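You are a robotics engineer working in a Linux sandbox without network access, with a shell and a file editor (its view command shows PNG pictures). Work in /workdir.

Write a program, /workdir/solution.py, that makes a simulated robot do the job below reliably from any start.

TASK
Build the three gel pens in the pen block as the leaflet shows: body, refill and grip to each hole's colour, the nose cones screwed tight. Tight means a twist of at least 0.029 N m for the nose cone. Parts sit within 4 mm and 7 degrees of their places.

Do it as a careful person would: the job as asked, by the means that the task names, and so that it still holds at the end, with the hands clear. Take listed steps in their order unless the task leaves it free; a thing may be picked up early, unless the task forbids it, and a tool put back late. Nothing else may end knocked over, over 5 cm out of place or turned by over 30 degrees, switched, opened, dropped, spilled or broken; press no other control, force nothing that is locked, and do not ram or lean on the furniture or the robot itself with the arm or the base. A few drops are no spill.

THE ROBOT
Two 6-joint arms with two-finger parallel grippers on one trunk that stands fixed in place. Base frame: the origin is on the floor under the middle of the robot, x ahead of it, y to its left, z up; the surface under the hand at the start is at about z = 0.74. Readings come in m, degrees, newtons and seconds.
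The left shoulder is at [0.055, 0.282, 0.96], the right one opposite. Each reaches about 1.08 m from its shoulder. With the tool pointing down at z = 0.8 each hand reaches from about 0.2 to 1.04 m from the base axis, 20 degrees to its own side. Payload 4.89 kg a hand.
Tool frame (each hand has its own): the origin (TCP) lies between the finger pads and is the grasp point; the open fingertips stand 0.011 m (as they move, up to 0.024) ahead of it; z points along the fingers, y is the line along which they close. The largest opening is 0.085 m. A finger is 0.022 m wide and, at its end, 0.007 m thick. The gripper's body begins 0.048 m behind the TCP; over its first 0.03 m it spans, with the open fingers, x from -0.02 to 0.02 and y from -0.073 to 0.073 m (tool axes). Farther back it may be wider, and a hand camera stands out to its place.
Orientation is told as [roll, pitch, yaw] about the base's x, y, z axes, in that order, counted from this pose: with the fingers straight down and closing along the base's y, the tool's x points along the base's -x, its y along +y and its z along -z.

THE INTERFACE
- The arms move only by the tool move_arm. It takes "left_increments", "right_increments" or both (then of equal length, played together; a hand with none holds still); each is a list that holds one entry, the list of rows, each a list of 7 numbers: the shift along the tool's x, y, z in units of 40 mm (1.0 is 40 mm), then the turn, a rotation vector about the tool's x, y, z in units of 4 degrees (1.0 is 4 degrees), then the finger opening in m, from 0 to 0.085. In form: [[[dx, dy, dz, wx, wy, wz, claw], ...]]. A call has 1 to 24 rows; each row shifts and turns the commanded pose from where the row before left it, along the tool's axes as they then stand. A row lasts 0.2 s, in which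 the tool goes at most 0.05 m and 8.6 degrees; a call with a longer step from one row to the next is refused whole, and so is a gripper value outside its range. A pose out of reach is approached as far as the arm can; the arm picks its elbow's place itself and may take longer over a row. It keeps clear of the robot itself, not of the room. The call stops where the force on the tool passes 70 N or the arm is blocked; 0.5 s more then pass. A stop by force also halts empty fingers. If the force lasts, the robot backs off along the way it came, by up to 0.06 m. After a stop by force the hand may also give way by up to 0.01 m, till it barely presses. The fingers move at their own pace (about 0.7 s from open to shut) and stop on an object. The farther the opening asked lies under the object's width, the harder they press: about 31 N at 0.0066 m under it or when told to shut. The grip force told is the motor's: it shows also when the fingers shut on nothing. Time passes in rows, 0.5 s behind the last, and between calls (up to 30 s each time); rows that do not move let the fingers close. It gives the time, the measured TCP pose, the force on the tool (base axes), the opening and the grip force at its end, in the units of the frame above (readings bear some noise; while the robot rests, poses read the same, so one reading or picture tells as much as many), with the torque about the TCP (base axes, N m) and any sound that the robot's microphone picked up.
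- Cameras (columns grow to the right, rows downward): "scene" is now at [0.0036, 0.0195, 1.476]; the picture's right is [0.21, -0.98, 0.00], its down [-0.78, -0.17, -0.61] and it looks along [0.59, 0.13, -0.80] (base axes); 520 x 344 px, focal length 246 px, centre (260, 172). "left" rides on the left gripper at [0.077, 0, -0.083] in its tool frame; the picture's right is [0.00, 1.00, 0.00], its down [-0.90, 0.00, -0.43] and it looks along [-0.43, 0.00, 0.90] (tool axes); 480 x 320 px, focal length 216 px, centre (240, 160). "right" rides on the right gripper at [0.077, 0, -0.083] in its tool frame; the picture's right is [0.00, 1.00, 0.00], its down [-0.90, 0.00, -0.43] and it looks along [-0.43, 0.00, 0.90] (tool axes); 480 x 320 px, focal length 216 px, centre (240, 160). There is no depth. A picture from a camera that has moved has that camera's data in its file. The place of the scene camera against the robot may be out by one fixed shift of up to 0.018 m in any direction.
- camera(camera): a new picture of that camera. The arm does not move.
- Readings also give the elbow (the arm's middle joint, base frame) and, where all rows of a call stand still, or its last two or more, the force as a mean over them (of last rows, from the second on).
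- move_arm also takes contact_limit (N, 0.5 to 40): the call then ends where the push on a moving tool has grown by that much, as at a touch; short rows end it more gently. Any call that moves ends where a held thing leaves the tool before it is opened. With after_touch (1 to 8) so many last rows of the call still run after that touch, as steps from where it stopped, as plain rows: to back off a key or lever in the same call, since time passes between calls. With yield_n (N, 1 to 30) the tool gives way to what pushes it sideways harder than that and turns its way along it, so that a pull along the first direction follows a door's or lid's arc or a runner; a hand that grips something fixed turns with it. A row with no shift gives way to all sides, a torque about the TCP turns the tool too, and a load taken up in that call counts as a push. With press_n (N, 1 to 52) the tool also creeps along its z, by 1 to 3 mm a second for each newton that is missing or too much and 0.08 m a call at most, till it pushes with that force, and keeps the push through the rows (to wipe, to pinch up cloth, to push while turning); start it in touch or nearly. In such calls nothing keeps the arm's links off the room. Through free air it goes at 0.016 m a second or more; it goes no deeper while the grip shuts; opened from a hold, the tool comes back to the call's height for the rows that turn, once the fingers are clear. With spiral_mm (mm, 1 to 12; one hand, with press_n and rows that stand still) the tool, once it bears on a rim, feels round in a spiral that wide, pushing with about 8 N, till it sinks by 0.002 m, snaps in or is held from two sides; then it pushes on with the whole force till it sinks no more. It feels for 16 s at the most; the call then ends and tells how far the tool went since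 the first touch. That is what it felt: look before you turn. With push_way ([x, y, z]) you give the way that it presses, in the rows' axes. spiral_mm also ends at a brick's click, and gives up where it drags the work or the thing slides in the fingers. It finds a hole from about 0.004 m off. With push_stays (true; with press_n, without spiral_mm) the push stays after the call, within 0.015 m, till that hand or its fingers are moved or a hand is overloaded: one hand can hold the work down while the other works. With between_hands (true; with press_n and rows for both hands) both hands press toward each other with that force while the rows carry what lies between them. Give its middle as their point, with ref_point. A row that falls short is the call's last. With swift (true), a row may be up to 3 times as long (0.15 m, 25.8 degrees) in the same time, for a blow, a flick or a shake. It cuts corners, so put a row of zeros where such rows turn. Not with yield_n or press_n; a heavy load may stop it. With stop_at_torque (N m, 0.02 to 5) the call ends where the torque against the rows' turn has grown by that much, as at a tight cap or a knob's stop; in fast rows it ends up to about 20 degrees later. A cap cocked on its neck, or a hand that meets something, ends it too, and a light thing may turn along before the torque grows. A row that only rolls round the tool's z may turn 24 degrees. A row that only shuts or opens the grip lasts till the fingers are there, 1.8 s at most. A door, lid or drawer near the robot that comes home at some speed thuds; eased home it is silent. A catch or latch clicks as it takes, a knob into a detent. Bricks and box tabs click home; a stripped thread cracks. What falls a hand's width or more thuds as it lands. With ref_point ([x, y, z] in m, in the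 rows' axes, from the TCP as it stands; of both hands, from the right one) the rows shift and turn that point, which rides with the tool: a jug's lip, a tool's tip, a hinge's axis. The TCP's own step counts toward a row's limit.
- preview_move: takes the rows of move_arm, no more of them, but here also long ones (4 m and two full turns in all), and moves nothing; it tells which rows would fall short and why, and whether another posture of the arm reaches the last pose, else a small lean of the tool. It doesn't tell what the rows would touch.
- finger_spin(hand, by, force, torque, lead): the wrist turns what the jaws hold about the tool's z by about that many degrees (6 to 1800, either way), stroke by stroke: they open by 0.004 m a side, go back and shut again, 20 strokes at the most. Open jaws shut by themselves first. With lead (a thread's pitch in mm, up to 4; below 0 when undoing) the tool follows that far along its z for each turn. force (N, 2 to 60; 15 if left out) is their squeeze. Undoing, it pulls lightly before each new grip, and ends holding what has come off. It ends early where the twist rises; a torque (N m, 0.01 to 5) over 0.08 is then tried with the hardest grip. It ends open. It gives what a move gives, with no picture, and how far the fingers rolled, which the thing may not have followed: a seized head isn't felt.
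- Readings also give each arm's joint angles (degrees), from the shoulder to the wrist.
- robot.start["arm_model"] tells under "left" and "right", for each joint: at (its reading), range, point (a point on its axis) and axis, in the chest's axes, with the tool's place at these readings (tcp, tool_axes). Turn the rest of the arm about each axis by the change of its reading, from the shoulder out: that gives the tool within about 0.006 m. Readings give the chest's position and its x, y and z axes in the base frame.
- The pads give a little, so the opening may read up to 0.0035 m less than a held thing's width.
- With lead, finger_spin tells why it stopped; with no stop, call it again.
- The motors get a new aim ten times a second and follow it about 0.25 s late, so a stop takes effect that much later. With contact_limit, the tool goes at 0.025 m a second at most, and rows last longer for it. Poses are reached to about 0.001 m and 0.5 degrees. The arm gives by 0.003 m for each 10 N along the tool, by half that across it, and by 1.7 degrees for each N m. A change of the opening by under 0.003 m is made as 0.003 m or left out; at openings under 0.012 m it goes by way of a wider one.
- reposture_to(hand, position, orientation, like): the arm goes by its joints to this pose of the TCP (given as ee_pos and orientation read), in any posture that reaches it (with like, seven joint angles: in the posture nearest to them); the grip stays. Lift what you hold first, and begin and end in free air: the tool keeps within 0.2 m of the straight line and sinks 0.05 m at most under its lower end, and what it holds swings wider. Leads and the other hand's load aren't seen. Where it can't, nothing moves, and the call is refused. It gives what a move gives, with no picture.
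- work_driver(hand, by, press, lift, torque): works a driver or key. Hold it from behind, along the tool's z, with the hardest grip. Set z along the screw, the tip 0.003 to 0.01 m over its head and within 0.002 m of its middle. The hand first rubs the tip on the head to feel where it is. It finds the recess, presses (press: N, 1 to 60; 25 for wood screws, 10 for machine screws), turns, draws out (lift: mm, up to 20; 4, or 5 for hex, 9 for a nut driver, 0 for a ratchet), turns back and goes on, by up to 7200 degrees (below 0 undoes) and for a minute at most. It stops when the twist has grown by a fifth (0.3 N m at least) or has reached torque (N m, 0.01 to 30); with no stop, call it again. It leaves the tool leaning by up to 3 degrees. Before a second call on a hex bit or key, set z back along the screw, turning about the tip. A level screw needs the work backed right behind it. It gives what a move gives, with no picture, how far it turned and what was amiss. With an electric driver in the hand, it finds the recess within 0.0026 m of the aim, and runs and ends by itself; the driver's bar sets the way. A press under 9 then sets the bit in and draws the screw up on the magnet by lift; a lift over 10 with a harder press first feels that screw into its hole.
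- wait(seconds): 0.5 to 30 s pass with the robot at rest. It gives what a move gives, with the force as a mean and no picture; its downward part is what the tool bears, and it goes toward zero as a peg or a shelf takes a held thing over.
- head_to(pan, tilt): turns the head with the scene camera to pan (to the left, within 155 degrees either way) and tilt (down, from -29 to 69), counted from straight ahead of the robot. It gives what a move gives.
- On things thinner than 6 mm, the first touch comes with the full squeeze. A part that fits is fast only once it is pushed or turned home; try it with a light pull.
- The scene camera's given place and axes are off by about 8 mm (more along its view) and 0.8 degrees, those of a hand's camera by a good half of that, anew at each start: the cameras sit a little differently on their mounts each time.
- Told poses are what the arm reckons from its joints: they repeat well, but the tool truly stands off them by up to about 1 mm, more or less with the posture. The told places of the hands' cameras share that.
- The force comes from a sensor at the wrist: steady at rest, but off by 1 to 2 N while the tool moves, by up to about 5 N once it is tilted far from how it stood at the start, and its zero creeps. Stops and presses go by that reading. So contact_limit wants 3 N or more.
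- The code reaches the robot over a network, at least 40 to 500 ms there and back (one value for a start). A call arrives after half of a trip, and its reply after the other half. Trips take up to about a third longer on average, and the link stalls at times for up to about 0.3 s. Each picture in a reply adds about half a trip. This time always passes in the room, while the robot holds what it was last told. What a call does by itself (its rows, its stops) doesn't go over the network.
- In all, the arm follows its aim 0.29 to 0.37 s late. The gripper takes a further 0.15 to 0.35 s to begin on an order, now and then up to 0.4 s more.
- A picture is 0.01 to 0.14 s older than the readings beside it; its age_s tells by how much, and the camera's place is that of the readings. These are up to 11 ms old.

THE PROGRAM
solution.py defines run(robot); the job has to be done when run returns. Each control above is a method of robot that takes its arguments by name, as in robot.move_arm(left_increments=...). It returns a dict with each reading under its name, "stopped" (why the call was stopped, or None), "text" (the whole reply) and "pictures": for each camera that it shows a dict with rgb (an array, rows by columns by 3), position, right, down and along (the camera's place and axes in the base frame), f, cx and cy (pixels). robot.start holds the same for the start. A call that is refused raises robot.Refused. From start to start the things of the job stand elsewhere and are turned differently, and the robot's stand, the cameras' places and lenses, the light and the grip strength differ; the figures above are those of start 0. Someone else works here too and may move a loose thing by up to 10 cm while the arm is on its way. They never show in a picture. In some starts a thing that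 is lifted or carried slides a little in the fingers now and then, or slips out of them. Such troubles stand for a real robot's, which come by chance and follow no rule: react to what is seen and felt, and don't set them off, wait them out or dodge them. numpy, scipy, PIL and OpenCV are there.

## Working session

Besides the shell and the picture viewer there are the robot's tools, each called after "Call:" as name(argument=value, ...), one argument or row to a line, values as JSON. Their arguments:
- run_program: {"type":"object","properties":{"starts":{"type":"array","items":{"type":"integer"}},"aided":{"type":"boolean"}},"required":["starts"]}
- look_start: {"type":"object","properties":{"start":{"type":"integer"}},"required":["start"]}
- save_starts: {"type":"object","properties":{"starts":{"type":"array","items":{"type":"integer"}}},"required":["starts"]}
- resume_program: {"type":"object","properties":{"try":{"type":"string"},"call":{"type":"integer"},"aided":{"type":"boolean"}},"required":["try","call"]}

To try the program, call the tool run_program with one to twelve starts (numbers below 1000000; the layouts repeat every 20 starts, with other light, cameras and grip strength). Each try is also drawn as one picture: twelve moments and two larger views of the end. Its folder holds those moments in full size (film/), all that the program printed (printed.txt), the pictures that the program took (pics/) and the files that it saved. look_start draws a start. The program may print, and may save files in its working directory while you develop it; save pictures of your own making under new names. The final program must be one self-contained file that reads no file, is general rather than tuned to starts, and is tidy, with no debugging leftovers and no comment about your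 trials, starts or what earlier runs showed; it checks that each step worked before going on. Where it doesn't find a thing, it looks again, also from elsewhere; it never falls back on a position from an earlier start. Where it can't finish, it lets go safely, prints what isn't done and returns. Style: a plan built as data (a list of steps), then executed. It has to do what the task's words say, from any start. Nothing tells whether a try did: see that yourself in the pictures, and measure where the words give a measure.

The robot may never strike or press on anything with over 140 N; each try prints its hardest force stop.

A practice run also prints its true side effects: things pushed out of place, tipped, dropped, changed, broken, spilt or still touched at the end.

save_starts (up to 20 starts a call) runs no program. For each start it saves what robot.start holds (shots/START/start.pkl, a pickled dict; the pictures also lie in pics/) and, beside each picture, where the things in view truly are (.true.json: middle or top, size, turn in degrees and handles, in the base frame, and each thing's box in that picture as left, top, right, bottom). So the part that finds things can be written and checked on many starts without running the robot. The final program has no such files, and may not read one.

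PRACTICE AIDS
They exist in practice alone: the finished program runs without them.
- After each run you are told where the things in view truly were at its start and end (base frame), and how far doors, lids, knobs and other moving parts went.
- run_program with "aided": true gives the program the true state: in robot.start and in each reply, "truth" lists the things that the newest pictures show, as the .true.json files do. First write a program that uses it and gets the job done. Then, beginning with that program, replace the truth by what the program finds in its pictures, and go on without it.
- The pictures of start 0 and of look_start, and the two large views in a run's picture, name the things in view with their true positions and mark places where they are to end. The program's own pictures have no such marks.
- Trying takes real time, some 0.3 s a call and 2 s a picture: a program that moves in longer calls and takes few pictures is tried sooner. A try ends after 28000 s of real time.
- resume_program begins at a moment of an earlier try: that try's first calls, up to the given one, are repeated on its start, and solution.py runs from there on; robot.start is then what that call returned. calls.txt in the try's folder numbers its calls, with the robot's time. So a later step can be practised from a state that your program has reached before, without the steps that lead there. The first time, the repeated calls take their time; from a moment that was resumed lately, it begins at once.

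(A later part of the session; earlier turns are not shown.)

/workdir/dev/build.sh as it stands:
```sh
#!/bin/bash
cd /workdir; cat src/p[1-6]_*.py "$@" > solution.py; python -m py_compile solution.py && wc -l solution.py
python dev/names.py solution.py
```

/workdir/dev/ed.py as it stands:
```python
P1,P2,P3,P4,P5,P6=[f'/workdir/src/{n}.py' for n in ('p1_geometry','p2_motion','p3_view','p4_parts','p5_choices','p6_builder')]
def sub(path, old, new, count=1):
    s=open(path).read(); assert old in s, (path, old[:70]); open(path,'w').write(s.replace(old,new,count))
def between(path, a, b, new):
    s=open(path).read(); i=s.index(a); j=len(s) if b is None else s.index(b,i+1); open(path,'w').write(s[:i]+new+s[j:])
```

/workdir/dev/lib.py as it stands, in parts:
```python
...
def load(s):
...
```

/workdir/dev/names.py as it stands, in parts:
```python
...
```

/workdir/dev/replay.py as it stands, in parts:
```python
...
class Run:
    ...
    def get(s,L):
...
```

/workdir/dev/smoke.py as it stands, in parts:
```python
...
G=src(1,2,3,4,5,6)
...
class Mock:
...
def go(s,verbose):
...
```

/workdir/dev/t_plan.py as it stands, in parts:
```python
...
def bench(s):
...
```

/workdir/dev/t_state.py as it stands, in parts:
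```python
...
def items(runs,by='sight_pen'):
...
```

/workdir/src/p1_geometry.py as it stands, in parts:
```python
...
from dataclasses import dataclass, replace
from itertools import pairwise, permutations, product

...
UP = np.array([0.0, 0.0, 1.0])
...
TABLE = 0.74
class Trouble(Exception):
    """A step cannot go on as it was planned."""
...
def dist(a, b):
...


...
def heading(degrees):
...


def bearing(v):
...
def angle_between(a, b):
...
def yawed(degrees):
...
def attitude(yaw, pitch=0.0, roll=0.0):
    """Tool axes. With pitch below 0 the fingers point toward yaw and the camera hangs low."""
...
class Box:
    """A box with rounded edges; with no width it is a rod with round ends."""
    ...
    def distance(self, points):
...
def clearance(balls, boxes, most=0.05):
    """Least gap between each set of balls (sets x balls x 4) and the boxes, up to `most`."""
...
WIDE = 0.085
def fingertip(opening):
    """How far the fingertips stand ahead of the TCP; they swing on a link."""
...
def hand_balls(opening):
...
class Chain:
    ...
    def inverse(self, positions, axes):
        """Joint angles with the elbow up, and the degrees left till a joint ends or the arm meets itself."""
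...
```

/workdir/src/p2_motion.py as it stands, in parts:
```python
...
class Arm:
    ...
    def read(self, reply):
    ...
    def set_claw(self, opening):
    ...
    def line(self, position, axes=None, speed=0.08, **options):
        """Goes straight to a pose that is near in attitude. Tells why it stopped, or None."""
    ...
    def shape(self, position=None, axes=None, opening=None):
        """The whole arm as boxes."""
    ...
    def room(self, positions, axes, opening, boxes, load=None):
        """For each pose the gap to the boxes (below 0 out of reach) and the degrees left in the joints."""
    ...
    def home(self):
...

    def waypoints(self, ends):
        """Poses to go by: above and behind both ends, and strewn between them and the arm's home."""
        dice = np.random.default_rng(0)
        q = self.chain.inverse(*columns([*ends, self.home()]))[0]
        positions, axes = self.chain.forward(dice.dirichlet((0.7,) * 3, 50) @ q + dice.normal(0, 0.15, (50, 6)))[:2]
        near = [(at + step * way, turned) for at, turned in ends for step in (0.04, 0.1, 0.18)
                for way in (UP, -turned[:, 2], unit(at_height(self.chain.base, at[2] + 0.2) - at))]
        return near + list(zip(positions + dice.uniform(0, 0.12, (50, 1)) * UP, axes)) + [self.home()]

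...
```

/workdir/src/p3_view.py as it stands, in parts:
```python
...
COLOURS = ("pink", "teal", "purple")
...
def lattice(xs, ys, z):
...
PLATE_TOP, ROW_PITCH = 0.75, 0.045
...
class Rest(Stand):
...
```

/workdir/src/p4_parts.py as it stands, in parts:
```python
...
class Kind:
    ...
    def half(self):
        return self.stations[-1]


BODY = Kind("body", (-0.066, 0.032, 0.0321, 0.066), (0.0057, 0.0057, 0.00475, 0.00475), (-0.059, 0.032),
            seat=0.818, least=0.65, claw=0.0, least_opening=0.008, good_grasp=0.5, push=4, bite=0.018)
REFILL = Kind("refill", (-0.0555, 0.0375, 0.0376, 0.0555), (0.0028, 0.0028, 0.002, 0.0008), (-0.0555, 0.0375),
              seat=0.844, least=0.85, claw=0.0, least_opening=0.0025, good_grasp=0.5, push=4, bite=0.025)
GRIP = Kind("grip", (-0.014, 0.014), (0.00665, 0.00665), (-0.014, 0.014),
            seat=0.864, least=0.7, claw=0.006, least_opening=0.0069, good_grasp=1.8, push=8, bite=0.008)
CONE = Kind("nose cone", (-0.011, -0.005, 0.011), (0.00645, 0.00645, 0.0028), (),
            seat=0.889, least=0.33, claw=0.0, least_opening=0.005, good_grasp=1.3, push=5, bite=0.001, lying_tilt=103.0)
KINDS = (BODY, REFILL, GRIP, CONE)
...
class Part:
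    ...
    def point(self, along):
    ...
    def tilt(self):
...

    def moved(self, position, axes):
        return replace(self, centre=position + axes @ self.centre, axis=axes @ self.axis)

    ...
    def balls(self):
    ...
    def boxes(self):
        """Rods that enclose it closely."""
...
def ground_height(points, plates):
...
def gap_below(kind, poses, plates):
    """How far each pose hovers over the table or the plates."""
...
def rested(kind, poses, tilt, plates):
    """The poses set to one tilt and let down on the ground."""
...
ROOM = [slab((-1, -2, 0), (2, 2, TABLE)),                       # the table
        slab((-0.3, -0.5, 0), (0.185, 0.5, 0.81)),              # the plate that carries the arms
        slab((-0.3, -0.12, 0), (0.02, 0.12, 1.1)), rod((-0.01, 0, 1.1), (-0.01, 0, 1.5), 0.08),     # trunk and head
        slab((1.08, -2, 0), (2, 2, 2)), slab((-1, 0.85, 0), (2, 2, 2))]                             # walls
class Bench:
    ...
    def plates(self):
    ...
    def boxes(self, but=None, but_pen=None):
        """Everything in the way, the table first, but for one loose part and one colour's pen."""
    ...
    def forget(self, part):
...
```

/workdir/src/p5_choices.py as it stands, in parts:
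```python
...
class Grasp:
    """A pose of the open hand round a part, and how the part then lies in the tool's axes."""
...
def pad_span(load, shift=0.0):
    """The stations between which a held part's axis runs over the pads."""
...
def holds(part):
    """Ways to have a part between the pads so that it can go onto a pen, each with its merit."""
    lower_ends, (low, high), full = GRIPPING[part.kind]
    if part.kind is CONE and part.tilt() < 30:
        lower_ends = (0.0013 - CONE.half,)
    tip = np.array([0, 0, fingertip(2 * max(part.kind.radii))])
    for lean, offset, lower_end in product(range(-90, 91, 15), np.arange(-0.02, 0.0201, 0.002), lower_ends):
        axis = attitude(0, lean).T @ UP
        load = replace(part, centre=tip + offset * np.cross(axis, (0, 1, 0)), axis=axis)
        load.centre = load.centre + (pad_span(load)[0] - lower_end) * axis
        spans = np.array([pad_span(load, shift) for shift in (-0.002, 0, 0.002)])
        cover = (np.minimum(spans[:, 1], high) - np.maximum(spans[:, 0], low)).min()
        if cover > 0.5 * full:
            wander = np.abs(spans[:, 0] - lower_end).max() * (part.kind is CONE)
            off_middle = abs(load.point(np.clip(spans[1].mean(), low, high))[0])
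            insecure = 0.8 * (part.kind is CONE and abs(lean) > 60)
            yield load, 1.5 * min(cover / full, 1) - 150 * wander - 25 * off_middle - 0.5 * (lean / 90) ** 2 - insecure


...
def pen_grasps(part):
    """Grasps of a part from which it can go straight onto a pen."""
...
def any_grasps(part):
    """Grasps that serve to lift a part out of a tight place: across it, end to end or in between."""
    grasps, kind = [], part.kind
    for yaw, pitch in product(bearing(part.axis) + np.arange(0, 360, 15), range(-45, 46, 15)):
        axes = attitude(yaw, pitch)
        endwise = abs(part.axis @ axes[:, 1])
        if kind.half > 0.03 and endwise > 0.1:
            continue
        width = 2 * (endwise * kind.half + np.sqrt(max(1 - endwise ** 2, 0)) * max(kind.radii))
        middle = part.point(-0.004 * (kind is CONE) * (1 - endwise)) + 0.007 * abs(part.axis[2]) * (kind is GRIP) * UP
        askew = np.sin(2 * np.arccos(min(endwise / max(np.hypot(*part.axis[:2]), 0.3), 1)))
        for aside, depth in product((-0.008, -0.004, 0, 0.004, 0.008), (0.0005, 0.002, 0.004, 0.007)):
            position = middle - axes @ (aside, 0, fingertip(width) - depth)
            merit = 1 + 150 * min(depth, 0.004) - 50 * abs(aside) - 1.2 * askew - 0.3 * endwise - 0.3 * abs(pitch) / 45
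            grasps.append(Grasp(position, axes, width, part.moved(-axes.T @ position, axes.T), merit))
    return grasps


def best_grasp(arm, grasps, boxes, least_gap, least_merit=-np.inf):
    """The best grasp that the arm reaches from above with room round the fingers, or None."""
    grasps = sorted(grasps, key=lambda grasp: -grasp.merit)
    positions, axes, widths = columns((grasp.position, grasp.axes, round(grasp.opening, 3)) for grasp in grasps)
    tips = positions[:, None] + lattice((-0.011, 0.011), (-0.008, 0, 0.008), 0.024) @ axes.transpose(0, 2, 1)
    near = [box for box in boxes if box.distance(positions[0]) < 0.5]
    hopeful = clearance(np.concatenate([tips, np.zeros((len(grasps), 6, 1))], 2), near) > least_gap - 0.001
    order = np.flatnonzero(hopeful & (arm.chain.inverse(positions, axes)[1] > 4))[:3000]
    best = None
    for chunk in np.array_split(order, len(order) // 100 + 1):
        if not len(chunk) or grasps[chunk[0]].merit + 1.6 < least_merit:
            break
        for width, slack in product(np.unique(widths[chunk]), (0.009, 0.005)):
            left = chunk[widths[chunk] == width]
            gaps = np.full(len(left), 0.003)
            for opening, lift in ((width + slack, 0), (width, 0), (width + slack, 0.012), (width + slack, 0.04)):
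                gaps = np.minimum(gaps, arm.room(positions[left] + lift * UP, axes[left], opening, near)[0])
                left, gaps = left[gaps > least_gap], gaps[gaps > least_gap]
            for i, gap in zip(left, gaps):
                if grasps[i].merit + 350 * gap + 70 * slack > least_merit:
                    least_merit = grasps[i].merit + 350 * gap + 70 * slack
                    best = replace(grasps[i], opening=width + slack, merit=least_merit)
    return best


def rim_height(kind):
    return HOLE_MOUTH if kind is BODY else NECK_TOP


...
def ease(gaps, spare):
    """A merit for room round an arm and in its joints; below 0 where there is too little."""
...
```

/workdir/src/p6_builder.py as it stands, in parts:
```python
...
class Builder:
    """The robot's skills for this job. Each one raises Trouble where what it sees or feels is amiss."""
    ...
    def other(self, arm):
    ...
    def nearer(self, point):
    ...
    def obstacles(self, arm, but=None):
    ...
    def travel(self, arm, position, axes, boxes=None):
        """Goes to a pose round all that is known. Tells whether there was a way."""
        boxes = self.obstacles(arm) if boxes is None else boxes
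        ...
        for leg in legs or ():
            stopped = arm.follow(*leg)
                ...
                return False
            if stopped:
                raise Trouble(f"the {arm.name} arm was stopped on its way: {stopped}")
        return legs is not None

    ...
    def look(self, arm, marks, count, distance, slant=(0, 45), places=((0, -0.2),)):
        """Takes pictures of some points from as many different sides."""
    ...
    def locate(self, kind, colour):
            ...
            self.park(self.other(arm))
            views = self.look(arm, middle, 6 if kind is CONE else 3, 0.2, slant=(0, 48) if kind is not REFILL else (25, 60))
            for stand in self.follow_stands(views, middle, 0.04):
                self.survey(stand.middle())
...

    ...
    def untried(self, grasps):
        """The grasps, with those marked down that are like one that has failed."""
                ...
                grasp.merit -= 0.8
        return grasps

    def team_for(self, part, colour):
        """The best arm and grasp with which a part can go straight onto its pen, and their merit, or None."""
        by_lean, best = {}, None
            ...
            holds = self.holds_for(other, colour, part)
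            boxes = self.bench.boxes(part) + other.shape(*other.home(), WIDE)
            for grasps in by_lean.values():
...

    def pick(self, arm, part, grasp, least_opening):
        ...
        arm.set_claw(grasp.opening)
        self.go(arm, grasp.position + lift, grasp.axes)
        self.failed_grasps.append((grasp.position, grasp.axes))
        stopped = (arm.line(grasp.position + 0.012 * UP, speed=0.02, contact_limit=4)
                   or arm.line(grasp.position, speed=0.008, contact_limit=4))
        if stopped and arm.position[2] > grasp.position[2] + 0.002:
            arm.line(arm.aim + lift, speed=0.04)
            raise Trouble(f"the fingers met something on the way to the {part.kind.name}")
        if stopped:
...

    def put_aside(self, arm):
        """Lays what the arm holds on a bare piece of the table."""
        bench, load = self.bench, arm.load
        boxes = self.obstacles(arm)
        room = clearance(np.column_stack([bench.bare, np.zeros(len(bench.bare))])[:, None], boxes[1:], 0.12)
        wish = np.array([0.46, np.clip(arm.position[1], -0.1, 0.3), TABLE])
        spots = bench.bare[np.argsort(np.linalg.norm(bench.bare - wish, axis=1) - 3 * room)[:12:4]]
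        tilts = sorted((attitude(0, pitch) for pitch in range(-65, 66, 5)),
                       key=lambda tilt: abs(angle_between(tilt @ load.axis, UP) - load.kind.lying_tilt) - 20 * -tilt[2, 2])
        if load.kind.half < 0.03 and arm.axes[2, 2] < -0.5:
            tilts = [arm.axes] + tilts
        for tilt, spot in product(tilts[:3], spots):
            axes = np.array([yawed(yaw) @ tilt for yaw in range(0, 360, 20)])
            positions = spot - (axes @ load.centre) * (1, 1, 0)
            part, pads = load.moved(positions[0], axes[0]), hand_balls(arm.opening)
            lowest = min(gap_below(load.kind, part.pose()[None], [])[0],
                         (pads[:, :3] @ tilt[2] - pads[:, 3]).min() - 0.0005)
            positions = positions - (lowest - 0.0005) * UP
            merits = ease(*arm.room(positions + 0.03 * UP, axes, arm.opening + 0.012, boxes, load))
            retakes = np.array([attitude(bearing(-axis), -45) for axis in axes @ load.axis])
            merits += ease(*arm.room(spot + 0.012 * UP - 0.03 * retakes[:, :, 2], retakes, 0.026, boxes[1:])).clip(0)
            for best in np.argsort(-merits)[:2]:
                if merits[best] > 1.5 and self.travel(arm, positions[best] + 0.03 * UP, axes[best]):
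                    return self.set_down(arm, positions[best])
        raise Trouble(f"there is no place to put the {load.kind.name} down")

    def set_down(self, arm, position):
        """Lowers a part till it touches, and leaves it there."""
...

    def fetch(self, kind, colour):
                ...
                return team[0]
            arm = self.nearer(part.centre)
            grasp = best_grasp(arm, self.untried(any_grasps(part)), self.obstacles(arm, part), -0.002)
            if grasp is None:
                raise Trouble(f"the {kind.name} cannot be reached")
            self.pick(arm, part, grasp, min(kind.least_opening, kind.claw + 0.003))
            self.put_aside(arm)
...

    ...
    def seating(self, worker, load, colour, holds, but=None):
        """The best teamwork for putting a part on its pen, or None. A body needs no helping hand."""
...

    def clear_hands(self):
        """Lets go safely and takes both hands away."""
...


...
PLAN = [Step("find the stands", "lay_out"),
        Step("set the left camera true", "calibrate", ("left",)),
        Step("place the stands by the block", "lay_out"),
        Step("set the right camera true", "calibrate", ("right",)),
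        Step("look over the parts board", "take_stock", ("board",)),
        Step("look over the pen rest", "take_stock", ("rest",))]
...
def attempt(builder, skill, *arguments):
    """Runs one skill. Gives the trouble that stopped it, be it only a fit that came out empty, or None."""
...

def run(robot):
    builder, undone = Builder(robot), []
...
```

View /workdir/view/look.png

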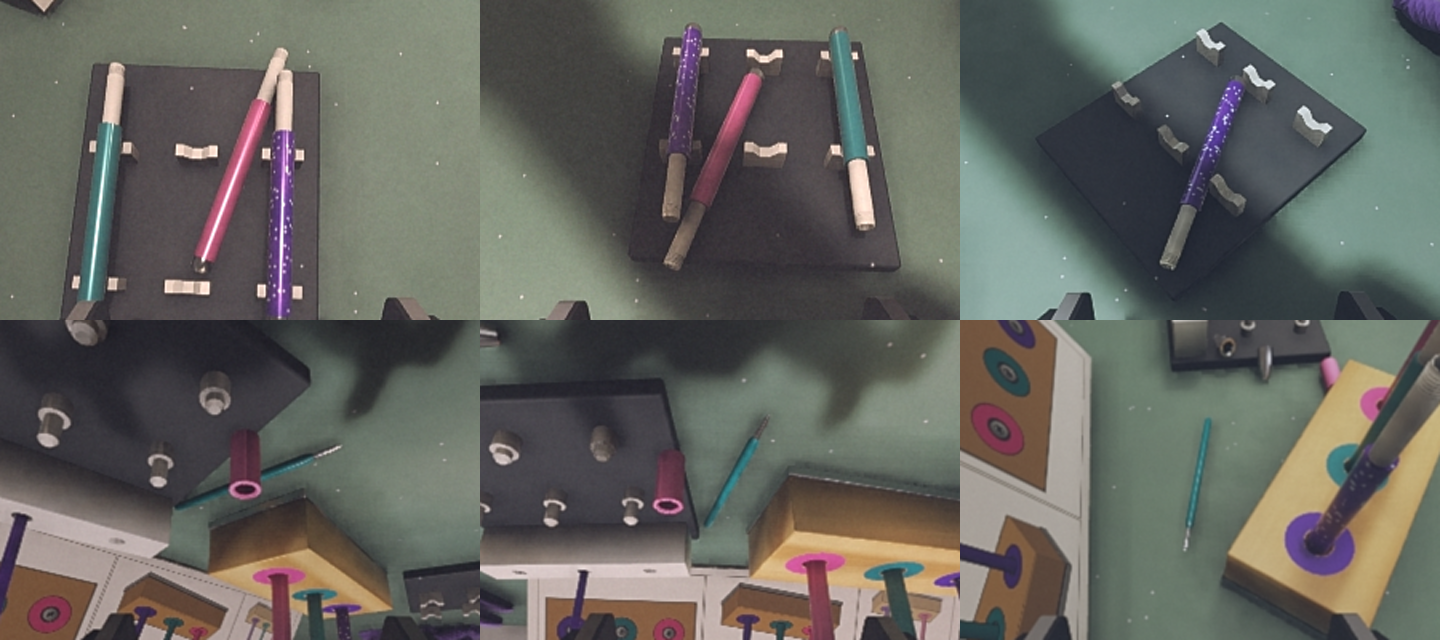

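```bash
cd /workdir; cat dev/smoke.py | cut -c1-260; for s in 40 41 42 43 44 45 46 47; do grep -B1 "slipped" runs/029_start$s/log.txt | grep -c "left the tool"; done | tr '\n' ' '; grep -h -A1 "move_arm.*left the tool" runs/029_start4*/log.txt | grep -o "the [a-z ]* slipped" | sort | uniq -c
```

```text
"""Runs the plan on an ideal mock robot with the vision stubbed out."""
import sys,copy,io,contextlib; sys.path.insert(0,'/workdir/dev'); from lib import *
import os,types
G=src(1,2,3,4,5,6)
G['fit_part']=lambda g,*a,**k:G['replace'](g,score=1.0); G['fit_held']=lambda g,*a,**k:G['replace'](g,score=1.0)
G['right_way_round']=lambda p,*a:p
exec(open("/workdir/dev/debug.py").read(),G); G["_pk"]=types.SimpleNamespace(dump=lambda *a:0)
globals().update({k:v for k,v in G.items() if not k.startswith('__')}); G["_CAP"]=2900
class Refused(Exception): pass
class Mock:
    Refused=Refused
    def __init__(s,st):
        s.start=st; s.t=0; s.n=0; s.pics=0; s.st={}; s.rolled=0
        for h in('left','right'):
            o=st[h+'_orientation']; s.st[h]=[np.array(st[h+'_ee_pos']),attitude(o[2],o[1],o[0]),.085]
        s.ch={n:Chain(st['arm_model'][n],np.array(st['chest position']),np.array(st['chest axes'])) for n in s.st}
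    def reply(s,stopped=None,text='',**k):
        s.n+=1; o=dict(t=s.t,stopped=stopped,text=text,**k)
        for h,(p,a,w) in s.st.items():
            q=np.zeros(7); q[s.ch[h].used]=np.degrees(s.ch[h].inverse(p[None],a[None])[0][0])
            o.update({h+'_ee_pos':p,h+'_orientation':Rotation.from_matrix(a@FLIP).as_euler('xyz',degrees=True),h+'_opening':w,h+'_grasp_force':0,h+'_ft_force':np.zeros(3),h+'_moment':np.array([0,0,.06*(w<.013)]),h+'_joint angles':q})
        return o
    def move_arm(s,left_increments=None,right_increments=None,**k):
        h='left' if left_increments else 'right'; rows=(left_increments or right_increments)[0]; S=s.st[h]; assert 0<len(rows)<=24
        for r in rows:
            if np.linalg.norm(r[:3])*.04>.05 or np.linalg.norm(r[3:6])*4>8.6 or not 0<=r[6]<=.085: raise RuntimeError(f'row {r}')
            S[0]=S[0]+S[1]@np.array(r[:3])*.04; S[1]=S[1]@turn(np.radians(r[3:6])*4); S[2]=r[6] if r[6]>.0065 else .0115
        s.t+=.2*len(rows)+.9
        return s.reply()
    def finger_spin(s,hand,by,**k):
        by=min(by,max(1080-s.rolled,0)); s.rolled+=by; s.t+=by/12+10; done=s.rolled>=1080; s.rolled*=by>0; s.st[hand][2]=.02
        return s.reply(text='rose'*done,**{'fingers rolled':by})
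    def wait(s,seconds): s.t+=seconds+.4; return s.reply()
def go(s,verbose):
    b=pickle.load(open(f'/workdir/data/{s}.bench','rb')); r=Mock(load(s)['start']); B=G['Builder']; ev=[]
    class T(B):
        def lay_out(self):
            for arm in (self.left,self.right): assert self.travel(arm,*arm.home(),ROOM+self.other(arm).shape())
            K=self.bench
            for k,p in zip((K.block,K.board,K.rest,K.leaflet),b['poses']): k.pose=p
            K.holes=b['holes']; K.clutter=[Box(**c) for c in b['clutter']]; K.loose=[Part(**dict(p,kind=KINDS[p['kind']])) for p in b['loose']]
            K.bare=lattice(np.arange(0.34,0.6,0.02),np.arange(-0.4,0.55,0.02),TABLE)
            K.block.found=K.leaflet.seen_close=True; K.shows=lambda *a:True; K.grip_rise=lambda *a:0; K.follow=lambda *a:0; K.scan=lambda *a,**k:None
        def calibrate(self,side): pass
        def view(self,arm,picture=None): r.pics+=1; r.t+=.6; return types.SimpleNamespace(meta=0)
        def search(self,kind,colour): raise Lost('not in data')
        def put_aside(self,arm):
            ev.append('aside '+arm.load.kind.name[0]); B.put_aside(self,arm); p=self.bench.loose[-1]; p.leaning=False
            if p.kind.half>.03 or p.tilt()>30:
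                x=rested(p.kind,np.concatenate([p.centre,p.axis])[None],p.kind.lying_tilt,[])[0]; p.centre,p.axis=x[:3],x[3:]
        def sight_pen(self,arm,colour,count,part=None):
            return B.sight_pen(self,arm,colour,count,part)
    for n,f in getattr(sys.modules[__name__],'STUBS',{}).items(): setattr(T,n,f)
    G['Builder']=T; os.makedirs(f'/tmp/smoke/{s}',exist_ok=True); os.chdir(f'/tmp/smoke/{s}')
    out=io.StringIO(); t0=time.process_time()
    with contextlib.redirect_stdout(out): G['run'](r)
    G['Builder']=B; L=[l.split('] ')[-1] for l in open('log.txt').read().strip().split('\n') if '!!!' in l or not (l.startswith('[') or l.startswith('put ') or l.startswith('screw '))]
    print(s,f't {r.t:.0f} calls {r.n} pics {r.pics} cpu {time.process_time()-t0:.0f}',' '.join(ev),'|',' / '.join(dict.fromkeys(L))[:330],flush=True)
try: exec(open('/workdir/dev/stubs.py').read())
except FileNotFoundError: pass
for s in map(int,sys.argv[1:]): go(s,0)
0 0 1 0 0 1 0 0       2 the nose cone slipped
```

```bash
cd /workdir; export OMP_NUM_THREADS=1 OPENBLAS_NUM_THREADS=1; cat > /tmp/why.py <<'EOF'
exec(open('/workdir/dev/replay.py').read())
def at(r,n):
    R=Run(r); L=[L for L in R.looks if L['n']<=n][-1]; B,arm,vs=R.get(L); B.failed_grasps=[]; return B,arm,vs
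B,arm,vs=at('029_start40',196); p=[p for p in B.bench.loose if p.kind is BODY and p.colour=='teal'][0]; print(p)
by={}
for g in pen_grasps(p): by.setdefault(round(np.degrees(np.arctan2(g.load.axis[0],-g.load.axis[2]))),[]).append(g)
for arm in (B.left,B.right):
  o=B.other(arm); boxes=B.bench.boxes(p)+o.shape(*o.home(),WIDE)
  for l,gs in by.items():
    g=best_grasp(arm,gs,boxes,0.0004); t=B.seating(arm,(g or gs[0]).load,'teal',[],p)
    print(arm.name,l,len(gs),g and (round(g.merit,2),g.load.centre*1000),t and round(t.merit,2))
B,arm,vs=at('029_start47',621); p=[p for p in B.bench.loose if p.kind is CONE and p.centre[0]<.5][0]
arm,g,m=B.team_for(p,'pink'); print(arm.name,g.position,m)
for l in (0,.012,.04): print(arm.room((g.position+l*UP)[None],g.axes[None],g.opening,B.obstacles(arm)),np.degrees(arm.chain.inverse((g.position+l*UP)[None],g.axes[None])[0]))
EOF
python /tmp/why.py
```

```text
Part(kind=Kind(name='body', stations=(-0.066, 0.032, 0.0321, 0.066), radii=(0.0057, 0.0057, 0.00475, 0.00475), dyed=(-0.059, 0.032), seat=0.818, least=0.65, claw=0.0, least_opening=0.008, good_grasp=0.5, push=4, bite=0.018, lying_tilt=90.0), colour='teal', centre=array([0.4, 0.3, 0.7]), axis=array([ 0.2, -1. , -0. ]), score=1.2450790977557562, leaning=False)
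left -90 261 (np.float64(2.68), array([-17. ,   0. ,  22.5])) None
left -75 270 (np.float64(1.41), array([-19.3,   0. ,  17.3])) None
left -60 270 None 0.92
left -45 231 None None
left -30 180 None 1.13
left 30 180 None None
left 45 231 None None
left 60 270 None None
left 75 270 (np.float64(1.41), array([19.3,  0. , 17.3])) None
left 90 261 (np.float64(2.68), array([17. ,  0. , 22.5])) None
right -90 261 None None
right -75 270 None None
right -60 270 None 1.15
right -45 231 None None
right -30 180 None 1.13
right 30 180 None None
right 45 231 None None
right 60 270 None None
right 75 270 None None
right 90 261 None None
right [0.5 0.1 0.8] 1.470501329837019
(array([-0.]), array([12.])) [[ 52.4  44.2 100.6 145.6 133.  -91.2]]
(array([-0.]), array([12.])) [[ 52.4  42.9 100.6 144.4 133.  -91.2]]
(array([-0.]), array([12.])) [[ 52.4  39.9 100.5 141.2 133.  -91.2]]
```

```bash
cd /workdir; python - <<'EOF'
exec(open('/workdir/dev/ed.py').read())
sub(P5,'''    near = [box for box in boxes if box.distance(positions[0]) < 0.5]
    hopeful = clearance(np.concatenate([tips, np.zeros((len(grasps), 6, 1))], 2), near) > least_gap - 0.001
''','''    hopeful = clearance(np.concatenate([tips, np.zeros((len(grasps), 6, 1))], 2), boxes) > least_gap - 0.001
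''')
sub(P5,"axes[left], opening, near)[0])","axes[left], opening, boxes)[0])")
between(P5,'''    tip = np.array([0, 0, fingertip(2 * max(part.kind.radii))])
    for lean, offset''','''            wander =''','''    tip = np.array([0, 0, fingertip(2 * max(part.kind.radii))])
    fallen = part.kind.is_long and part.tilt() > 45 and part.centre[2] < PLATE_TOP + 0.012
    offsets = np.arange(-0.02, 0.0201, 0.001 if fallen else 0.002)
    for lean, offset, lower_end in product(range(-90, 91, 15), offsets, lower_ends):
        axis = attitude(0, lean).T @ UP
        load = replace(part, centre=tip + offset * np.cross(axis, (0, 1, 0)), axis=axis)
        load.centre = load.centre + (pad_span(load)[0] - lower_end) * axis
        spans = np.array([pad_span(load, shift) for shift in np.array([-1, 0, 1]) * (0.0006 if fallen else 0.002)])
        cover = (np.minimum(spans[:, 1], high) - np.maximum(spans[:, 0], low)).min()
        if cover > (0.2 if fallen else 0.5) * full:
''')
between(P5,'''        if kind.half > 0.03 and endwise > 0.1:''','''    return grasps


def best_grasp''','''        if kind.is_long and endwise > 0.1:
            continue
        width = 2 * (endwise * kind.half + np.sqrt(max(1 - endwise ** 2, 0)) * max(kind.radii))
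        middle = part.point(-0.004 * (kind is CONE) * (1 - endwise)) + 0.007 * abs(part.axis[2]) * (kind is GRIP) * UP
        askew = np.sin(2 * np.arccos(min(endwise / max(np.hypot(*part.axis[:2]), 0.3), 1)))
        stations = np.arange(0.006 - kind.half, 0.058 if kind is BODY else 0.035, 0.008) if kind.is_long else (0,)
        asides = (-0.008, 0, 0.008) if kind.is_long else (-0.008, -0.004, 0, 0.004, 0.008)
        for station, aside, depth in product(stations, asides, (0.0005, 0.002, 0.004, 0.007)):
            position = middle + station * part.axis - axes @ (aside, 0, fingertip(width) - depth)
            merit = (1 + 150 * min(depth, 0.004) - 50 * abs(aside) - 8 * abs(station)
                     - 1.2 * askew - 0.3 * endwise - 0.3 * abs(pitch) / 45)
            grasps.append(Grasp(position, axes, width, part.moved(-axes.T @ position, axes.T), merit))
''')
sub(P4,'''        return self.stations[-1]
''','''        return self.stations[-1]

    @property
    def is_long(self):
        return self.half > 0.03
''')
import re
for P in (P4,P5,P6):
    s=open(P).read()
    s=s.replace("return self.half > 0.03","return self.half>0.03")
    s=re.sub(r'([\w.]+)\.half > 0\.03',r'\1.is_long',s); s=re.sub(r'([\w.]+)\.half < 0\.03',r'not \1.is_long',s)
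    s=s.replace("return self.half>0.03","return self.half > 0.03"); open(P,'w').write(s)
sub(P6,'''        self.go(arm, grasp.position + lift, grasp.axes)
        self.failed_grasps.append((grasp.position, grasp.axes))
        stopped = (arm.line(grasp.position + 0.012 * UP, speed=0.02, contact_limit=4)
                   or arm.line(grasp.position, speed=0.008, contact_limit=4))
''','''        self.failed_grasps.append((grasp.position, grasp.axes))
        self.go(arm, grasp.position + lift, grasp.axes)
        thin = part.kind is REFILL and part.tilt() > 45     # the fingertips feel for the ground beside it
        stopped = (arm.line(grasp.position + 0.012 * UP, speed=0.02, contact_limit=4)
                   or arm.line(grasp.position - 0.003 * thin * UP, speed=0.008, contact_limit=4))
''')
sub(P6,'''        if stopped:
            arm.line(arm.aim + 0.001 * UP)
        arm.set_claw(part.kind.claw)''','''        if stopped:
            arm.line(arm.aim + (0.0006 if thin else 0.001) * UP)
        arm.set_claw(part.kind.claw)''')
sub(P6,'''            views = self.look(arm, middle, 6 if kind is CONE else 3, 0.2, slant=(0, 48) if kind is not REFILL else (25, 60))
''','''            slant = (25, 60) if kind is REFILL and known.tilt() < 45 else (0, 48)
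            views = self.look(arm, middle, 6 if kind is CONE else 3, 0.2, slant)
''')
sub(P6,'''            arm = self.nearer(part.centre)
            grasp = best_grasp(arm, self.untried(any_grasps(part)), self.obstacles(arm, part), -0.002)
            if grasp is None:
                raise Trouble(f"the {kind.name} cannot be reached")
''','''            grasps, first = self.untried(any_grasps(part)), self.nearer(part.centre)
            for arm in (first, self.other(first)):
                grasp = best_grasp(arm, grasps, self.bench.boxes(part) + self.other(arm).parked_shape(), -0.002)
                if grasp:
                    break
            else:
                raise Trouble(f"the {kind.name} cannot be reached")
''')
sub(P6,"other.shape(*other.home(), WIDE)","other.parked_shape()")
sub(P2,'''    def waypoints(self, ends):''','''    def parked_shape(self):
        return self.shape(*self.home(), WIDE)

    def waypoints(self, ends):''')
between(P6,"def run(robot):",None,'''def work_through(builder, steps):
    """Executes the steps in their order, each with its tries. Gives those that are left undone."""
    undone = []
    for step in steps:
        if any(failed.pen in (None, step.pen) for failed in undone):
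            undone.append(step)
            continue
        for _ in range(step.tries):
            trouble = attempt(builder, step.skill, *step.arguments)
            if trouble is None:
                break
            print(f"{step.name}: {trouble}")
            attempt(builder, "clear_hands")
            if isinstance(trouble, Lost):
                break
        if trouble is not None:
            undone.append(step)
    return undone


def run(robot):
    builder = Builder(robot)
    undone = work_through(builder, PLAN)
    undone = work_through(builder, undone)      # what was in the way may be gone by now
    attempt(builder, "clear_hands")
    print("Not done: " + "; ".join(step.name for step in undone) if undone else "All three pens are built.")
''')
EOF
grep -n "is_long" src/*.py | cut -c1-150
cat > dev/t_lying.py <<'EOF'
import sys; args=sys.argv[1:]; sys.argv=sys.argv[:1]
exec(open('/workdir/dev/smoke.py').read())
def trial(s,kind,seed):
    b=pickle.load(open(f'/workdir/data/{s}.bench','rb')); r=Mock(load(s)['start']); ev=[]; rng=np.random.default_rng(seed*100+s)
    class T(G['Builder']):
        def view(self,arm,picture=None): r.pics+=1; r.t+=.6; return types.SimpleNamespace(meta=0)
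        def search(self,kind,colour): return False
        def put_aside(self,arm):
            ev.append('aside'); G['Builder'].put_aside(self,arm); p=self.bench.loose[-1]; p.leaning=False
            if p.kind.is_long or p.tilt()>30:
                x=rested(p.kind,np.concatenate([p.centre,p.axis])[None],p.kind.lying_tilt,[])[0]; p.centre,p.axis=x[:3],x[3:]
        def pick(self,arm,p,g,l):
            ev.append(f"{arm.name[0]}{np.degrees(np.arctan2(g.load.axis[0],-g.load.axis[2])):.0f}m{g.merit:.1f}g{arm.room(g.position[None],g.axes[None],g.opening,self.bench.boxes(p))[0][0]*1000:.1f}"); G['Builder'].pick(self,arm,p,g,l)
    G['_S'][0]=G['_Spy'](r); B=T(G['_S'][0]); K=B.bench
    for arm in (B.left,B.right): B.travel(arm,*arm.home(),ROOM+B.other(arm).shape())
    for k,p in zip((K.block,K.board,K.rest,K.leaflet),b['poses']): k.pose=p
    K.holes=b['holes']; K.clutter=[Box(**c) for c in b['clutter']]; K.loose=[Part(**dict(p,kind=KINDS[p['kind']])) for p in b['loose']]
    K.bare=lattice(np.arange(0.34,0.6,0.02),np.arange(-0.4,0.55,0.02),TABLE)
    K.block.found=K.leaflet.seen_close=True; K.shows=lambda *a:True; K.grip_rise=lambda *a:0; K.follow=lambda *a:0; K.scan=lambda *a,**k:None
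    ci=int(rng.integers(3)); colour=COLOURS[ci]; ki=KINDS.index(kind)
    def take(k,c):
        ps=[p for p in K.loose if p.kind is k and p.colour in(c,None)]
        if ps: K.forget(ps[0]); return ps[0]
    for i,k in enumerate(KINDS):
        for j,c in enumerate(COLOURS):
            if (i,j)<(ki,ci): K.built[c].append(k); take(k,c)
    p=take(kind,colour); home=(K.rest if kind is BODY else K.board).middle()
    if kind is CONE: K.loose=[q for q in K.loose if q.kind is not CONE]
    while 1:
        c=home+(K.block.middle()-home)*rng.choice([0,rng.uniform(0,1.1)])+rng.normal(0,.05,3); x=rested(kind,np.r_[c,heading(rng.uniform(0,360))][None],kind.lying_tilt,K.plates())[0]
        p=Part(kind,colour if kind.dyed else None,x[:3],x[3:])
        if clearance(p.balls()[None],K.boxes()[1:])[0]>-.0004 and ground_height(p.point(np.array([[-.02],[.02]])*kind.half/.06),K.plates()).min()>x[2]-.008: break
    K.loose.append(p); t0=time.process_time(); txt=f"{s} {seed} {kind.name[0]} {ci} {np.round(x[:3]*1000).astype(int).tolist()} hd {bearing(p.axis):.0f}"
    for i in range(2):
        tr=G['attempt'](B,'mount',kind,colour)
        if tr is None: break
        ev.append('!'+str(tr)[-24:]); G['attempt'](B,'clear_hands')
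    return f"{'OK ' if tr is None else 'BAD'} {txt} cpu {time.process_time()-t0:.0f} "+' '.join(ev)
for a in args:
    s,k,seed=a.split(':')
    with contextlib.redirect_stdout(io.StringIO()): o=trial(int(s),KINDS[int(k)],int(seed))
    print(o[:170],flush=True)
EOF
sed -i 's/def search(self,kind,colour): raise Lost(.not in data.)/def search(self,kind,colour): return False/' dev/smoke.py
dev/build.sh; export OMP_NUM_THREADS=1 OPENBLAS_NUM_THREADS=1; time (for s in $(seq 20 39); do echo $s:0:0 $s:1:0; done | xargs -P2 -n4 python -W ignore dev/t_lying.py 2>&1 | sort > /tmp/ly0); cat /tmp/ly0
```

```text
src/p4_parts.py:29:    def is_long(self):
src/p4_parts.py:87:    count = 12 if kind.is_long else 7
src/p4_parts.py:177:        if not kind.is_long:
src/p4_parts.py:192:    small = not kind.is_long
src/p4_parts.py:207:              for spin in turn(np.radians(np.arange(-32, 33, 2 if part.kind.is_long else 8))[:, None] * axes[:, 1])
src/p4_parts.py:222:    if not part.kind.is_long:
src/p5_choices.py:37:    fallen = part.kind.is_long and part.tilt() > 45 and part.centre[2] < PLATE_TOP + 0.012
src/p5_choices.py:74:        if kind.is_long and endwise > 0.1:
src/p5_choices.py:79:        stations = np.arange(0.006 - kind.half, 0.058 if kind is BODY else 0.035, 0.008) if kind.is_long else (0,)
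src/p5_choices.py:80:        asides = (-0.008, 0, 0.008) if kind.is_long else (-0.008, -0.004, 0, 0.004, 0.008)
src/p6_builder.py:276:        if not load.kind.is_long and arm.axes[2, 2] < -0.5:
src/p6_builder.py:391:            if not part.kind.is_long and angle_between(seen.axis, part.axis) < 11:
2004 solution.py
unused: []
BAD 20 0 r 2 [636, -88, 743] hd -91 cpu 19 !refill cannot be reached !refill cannot be reached
BAD 21 0 r 0 [463, -6, 743] hd 80 cpu 58 r-90m2.4g2.3 aside r-90m2.5g2.3 aside r-90m2.5g2.3 aside r-90m2.5g2.3 aside !oes not come to lie well r-90m2.5g2.3 aside r-90m2.5
BAD 26 0 r 2 [559, -59, 753] hd -59 cpu 61 r-90m1.6g-1.2 aside r-90m2.5g2.3 aside r-90m2.5g2.3 aside r-90m2.5g2.3 aside !oes not come to lie well l-90m2.5g2.3 aside l-90m
BAD 28 0 b 1 [598, 113, 787] hd 119 cpu 70 r-90m2.9g3.9 aside r-90m2.9g3.9 aside r-90m2.9g3.9 aside r-90m2.9g3.9 aside !oes not come to lie well r-90m2.9g3.9 aside r-90m2
BAD 35 0 r 0 [616, 159, 743] hd 10 cpu 54 l90m2.5g2.3 aside l-90m2.5g2.3 aside r-90m2.5g2.3 aside r-90m2.5g2.3 aside !oes not come to lie well r-90m2.5g2.3 aside r-90m2.5
BAD 36 0 b 1 [534, 221, 746] hd 8 cpu 44 !e body cannot be reached !e body cannot be reached
BAD 39 0 r 2 [473, 136, 743] hd -97 cpu 23 !refill cannot be reached !refill cannot be reached
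OK  20 0 b 2 [524, 309, 756] hd -162 cpu 23 l-90m2.9g3.9 aside r60m1.4g2.3
OK  21 0 b 0 [536, 146, 787] hd 122 cpu 4 l75m1.3g1.0
OK  22 0 b 2 [625, 381, 746] hd -106 cpu 15 l-90m2.8g3.9 aside l90m2.7g3.9
OK  22 0 r 2 [400, 227, 743] hd 167 cpu 5 l90m2.2g1.8
OK  23 0 b 0 [495, 230, 746] hd -92 cpu 21 l-90m2.9g3.9 aside r-30m1.5g3.3
OK  23 0 r 0 [557, 143, 784] hd 91 cpu 18 l-90m2.9g5.3 aside r-75m0.7g0.9
OK  24 0 b 1 [396, 419, 746] hd 27 cpu 4 l90m1.4g0.8
OK  24 0 r 1 [534, -117, 743] hd -95 cpu 6 l90m1.6g0.6
OK  25 0 b 1 [640, 244, 746] hd -30 cpu 7 l90m2.7g3.9
OK  25 0 r 1 [640, 289, 743] hd -30 cpu 5 l90m2.2g1.8
OK  26 0 b 2 [643, 253, 746] hd 123 cpu 6 l75m1.7g2.0
OK  27 0 b 0 [661, 185, 787] hd 69 cpu 16 l-90m2.9g3.9 aside l-30m1.5g3.3
OK  27 0 r 0 [626, 20, 753] hd 15 cpu 7 r-75m0.7g0.9
OK  28 0 r 1 [598, 100, 784] hd 119 cpu 13 r-90m2.9g4.1 aside l-75m0.7g0.9
OK  29 0 b 2 [616, 365, 756] hd 7 cpu 15 l-105m2.2g2.8 aside l-30m1.5g3.3
OK  29 0 r 2 [554, -84, 743] hd -57 cpu 8 r90m2.2g1.8
OK  30 0 b 0 [471, 26, 746] hd -26 cpu 15 r-90m2.9g3.9 aside r-30m1.5g3.3
OK  30 0 r 0 [467, 55, 743] hd -26 cpu 12 r-90m2.4g2.3 aside r-75m0.7g0.9
OK  31 0 b 1 [553, 86, 787] hd 15 cpu 5 l75m1.3g1.0
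OK  31 0 r 1 [561, -34, 743] hd 15 cpu 5 r-75m0.7g0.9
OK  32 0 b 2 [431, 63, 746] hd -165 cpu 6 r60m1.4g2.3
OK  32 0 r 2 [493, -12, 743] hd 3 cpu 14 r-75m0.7g0.9
OK  33 0 b 2 [615, 152, 787] hd -166 cpu 13 l-90m2.6g3.9 aside l-30m1.5g3.3
OK  33 0 r 2 [685, 121, 784] hd -85 cpu 18 l45m2.6g2.5 aside r-75m0.7g0.9
OK  34 0 b 0 [714, 473, 746] hd -76 cpu 14 l-90m2.9g3.9 aside l-30m1.5g3.3
OK  34 0 r 0 [729, 44, 743] hd -76 cpu 7 r-75m0.7g0.9
OK  35 0 b 0 [576, 188, 746] hd 81 cpu 17 l-90m2.5g2.9 aside r60m1.4g2.3
OK  36 0 r 1 [542, 0, 743] hd 8 cpu 6 r-75m0.7g0.9
OK  37 0 b 0 [455, 378, 746] hd 162 cpu 9 l90m2.7g3.6
OK  37 0 r 0 [556, 8, 753] hd 120 cpu 21 r-75m0.9g-0.7 aside r-75m0.7g0.9
OK  38 0 b 0 [545, 325, 746] hd 133 cpu 4 l90m1.4g0.8
OK  38 0 r 0 [511, 128, 743] hd 70 cpu 5 l-75m0.7g0.9
OK  39 0 b 2 [432, 445, 746] hd -157 cpu 15 l90m2.9g3.9 aside l-30m1.5g3.3
real	6m2.557s
user	11m27.135s
sys	0m15.474s
```

```bash
cd /workdir; python - <<'EOF'
exec(open('/workdir/dev/ed.py').read())
sub(P4,'''    def moved(self, position, axes):
        return replace(self, centre=position''','''    def lies_flat(self):
        """Whether it is a body or a refill that lies elsewhere than in a cradle."""
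        return self.kind.is_long and self.tilt() > 45 and abs(self.centre[2] - Rest.cradles[0, 2]) > 0.003

    def moved(self, position, axes):
        return replace(self, centre=position''')
sub(P5,'''    fallen = part.kind.is_long and part.tilt() > 45 and part.centre[2] < PLATE_TOP + 0.012
    offsets = np.arange(-0.02, 0.0201, 0.001 if fallen else 0.002)
    for lean, offset, lower_end in product(range(-90, 91, 15), offsets, lower_ends):
''','''    step, doubt, least_cover = (0.001, 0.0006, 0.2 * full) if part.lies_flat() else (0.002, 0.002, 0.5 * full)
    for lean, offset, lower_end in product(range(-90, 91, 15), np.arange(-0.02, 0.0201, step), lower_ends):
''')
sub(P5,"for shift in np.array([-1, 0, 1]) * (0.0006 if fallen else 0.002)])","for shift in (-doubt, 0, doubt)])")
sub(P5,"if cover > (0.2 if fallen else 0.5) * full:","if cover > least_cover:")
sub(P6,'''        thin = part.kind is REFILL and part.tilt() > 45     # the fingertips feel for the ground beside it
''','''        beyond = 0.004 * part.lies_flat() * UP      # beside a thin thing the fingertips feel for the ground
''')
sub(P6,"grasp.position - 0.003 * thin * UP","grasp.position - beyond")
sub(P6,"(0.0006 if thin else 0.001) * UP","(0.0006 if part.lies_flat() else 0.001) * UP")
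sub(P5,'''def rim_height(kind):''','''def resting_places(arm, spots, boxes):
    """Poses in which the arm can lay its load down at the spots, those first from which it is likely taken up well."""
    load, pads = arm.load, hand_balls(arm.opening)
    tilts = sorted((attitude(0, pitch) for pitch in range(-65, 66, 5)),
                   key=lambda tilt: abs(angle_between(tilt @ load.axis, UP) - load.kind.lying_tilt) + 20 * tilt[2, 2])
    if not load.kind.is_long and arm.axes[2, 2] < -0.5:
        tilts = [arm.axes] + tilts
    for tilt, spot in product(tilts[:3], spots):
        axes = np.array([yawed(yaw) @ tilt for yaw in range(0, 360, 20)])
        positions = spot - (axes @ load.centre) * (1, 1, 0)
        lowest = min(gap_below(load.kind, load.moved(positions[0], axes[0]).pose()[None], [])[0],
                     (pads[:, :3] @ tilt[2] - pads[:, 3]).min() - 0.0005)
        positions = positions - (lowest - 0.0005) * UP
        merits = ease(*arm.room(positions + 0.03 * UP, axes, arm.opening + 0.012, boxes, load))
        retakes = np.array([attitude(bearing(-axis), -45) for axis in axes @ load.axis])
        merits += ease(*arm.room(spot + 0.012 * UP - 0.03 * retakes[:, :, 2], retakes, 0.026, boxes[1:])).clip(0)
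        yield from ((positions[i], axes[i]) for i in np.argsort(-merits)[::5] if merits[i] > 0.5)


def rim_height(kind):''')
between(P6,'''    def put_aside(self, arm):''','''    def set_down(self''','''    def put_aside(self, arm):
        """Lays what the arm holds on a bare piece of the table, if possible so that it can go onto its pen from there."""
        bench, load, kind = self.bench, arm.load, arm.load.kind
        colour = load.colour or next(colour for colour in COLOURS if kind not in bench.built[colour])
        boxes = self.obstacles(arm)
        room = clearance(np.column_stack([bench.bare, np.zeros(len(bench.bare))])[:, None], boxes[1:], 0.12)
        wish = np.array([0.46, np.clip(arm.position[1], -0.1, 0.3), TABLE])
        spots = []
        for spot in bench.bare[np.argsort(np.linalg.norm(bench.bare - wish, axis=1) - 3 * room)[:60]]:
            if all(dist(spot, other) > 0.07 for other in spots):
                spots.append(spot)
        places = list(resting_places(arm, spots[:4], boxes))

        def serves(place):
            pose = rested(kind, load.moved(*place).pose()[None], kind.lying_tilt, [])[0]
            team = self.team_for(Part(kind, load.colour, pose[:3], pose[3:]), colour)
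            return team is not None and team[2] > kind.good_grasp

        for position, axes in chain(filter(serves, places[:14]), places):
            if self.travel(arm, position + 0.03 * UP, axes):
                return self.set_down(arm, position)
        raise Trouble(f"there is no place to put the {kind.name} down")

''')
sub(P1,"from itertools import pairwise","from itertools import chain, pairwise")
EOF
dev/build.sh; export OMP_NUM_THREADS=1 OPENBLAS_NUM_THREADS=1; time (echo 21:1:0 26:1:0 28:0:0 35:1:0 23:0:0 30:1:0 20:3:1 21:3:1 22:3:1 23:3:1 24:2:1 25:2:1 | xargs -P2 -n2 python -W ignore dev/t_lying.py 2>&1 | sort > /tmp/ly0); cat /tmp/ly0
```

```text
2023 solution.py
unused: []
Still running in the background as job /tmp/bash_jobs.1000/7dd800a1a8f2 (pid 8878).
```

```bash
ps aux | grep t_lying | grep -v grep | cut -c1-200; which py-spy
```

```text
agent     8888  0.0  0.0   3528  2408 ?        S    05:45   0:00 xargs -P2 -n2 python -W ignore dev/t_lying.py
```

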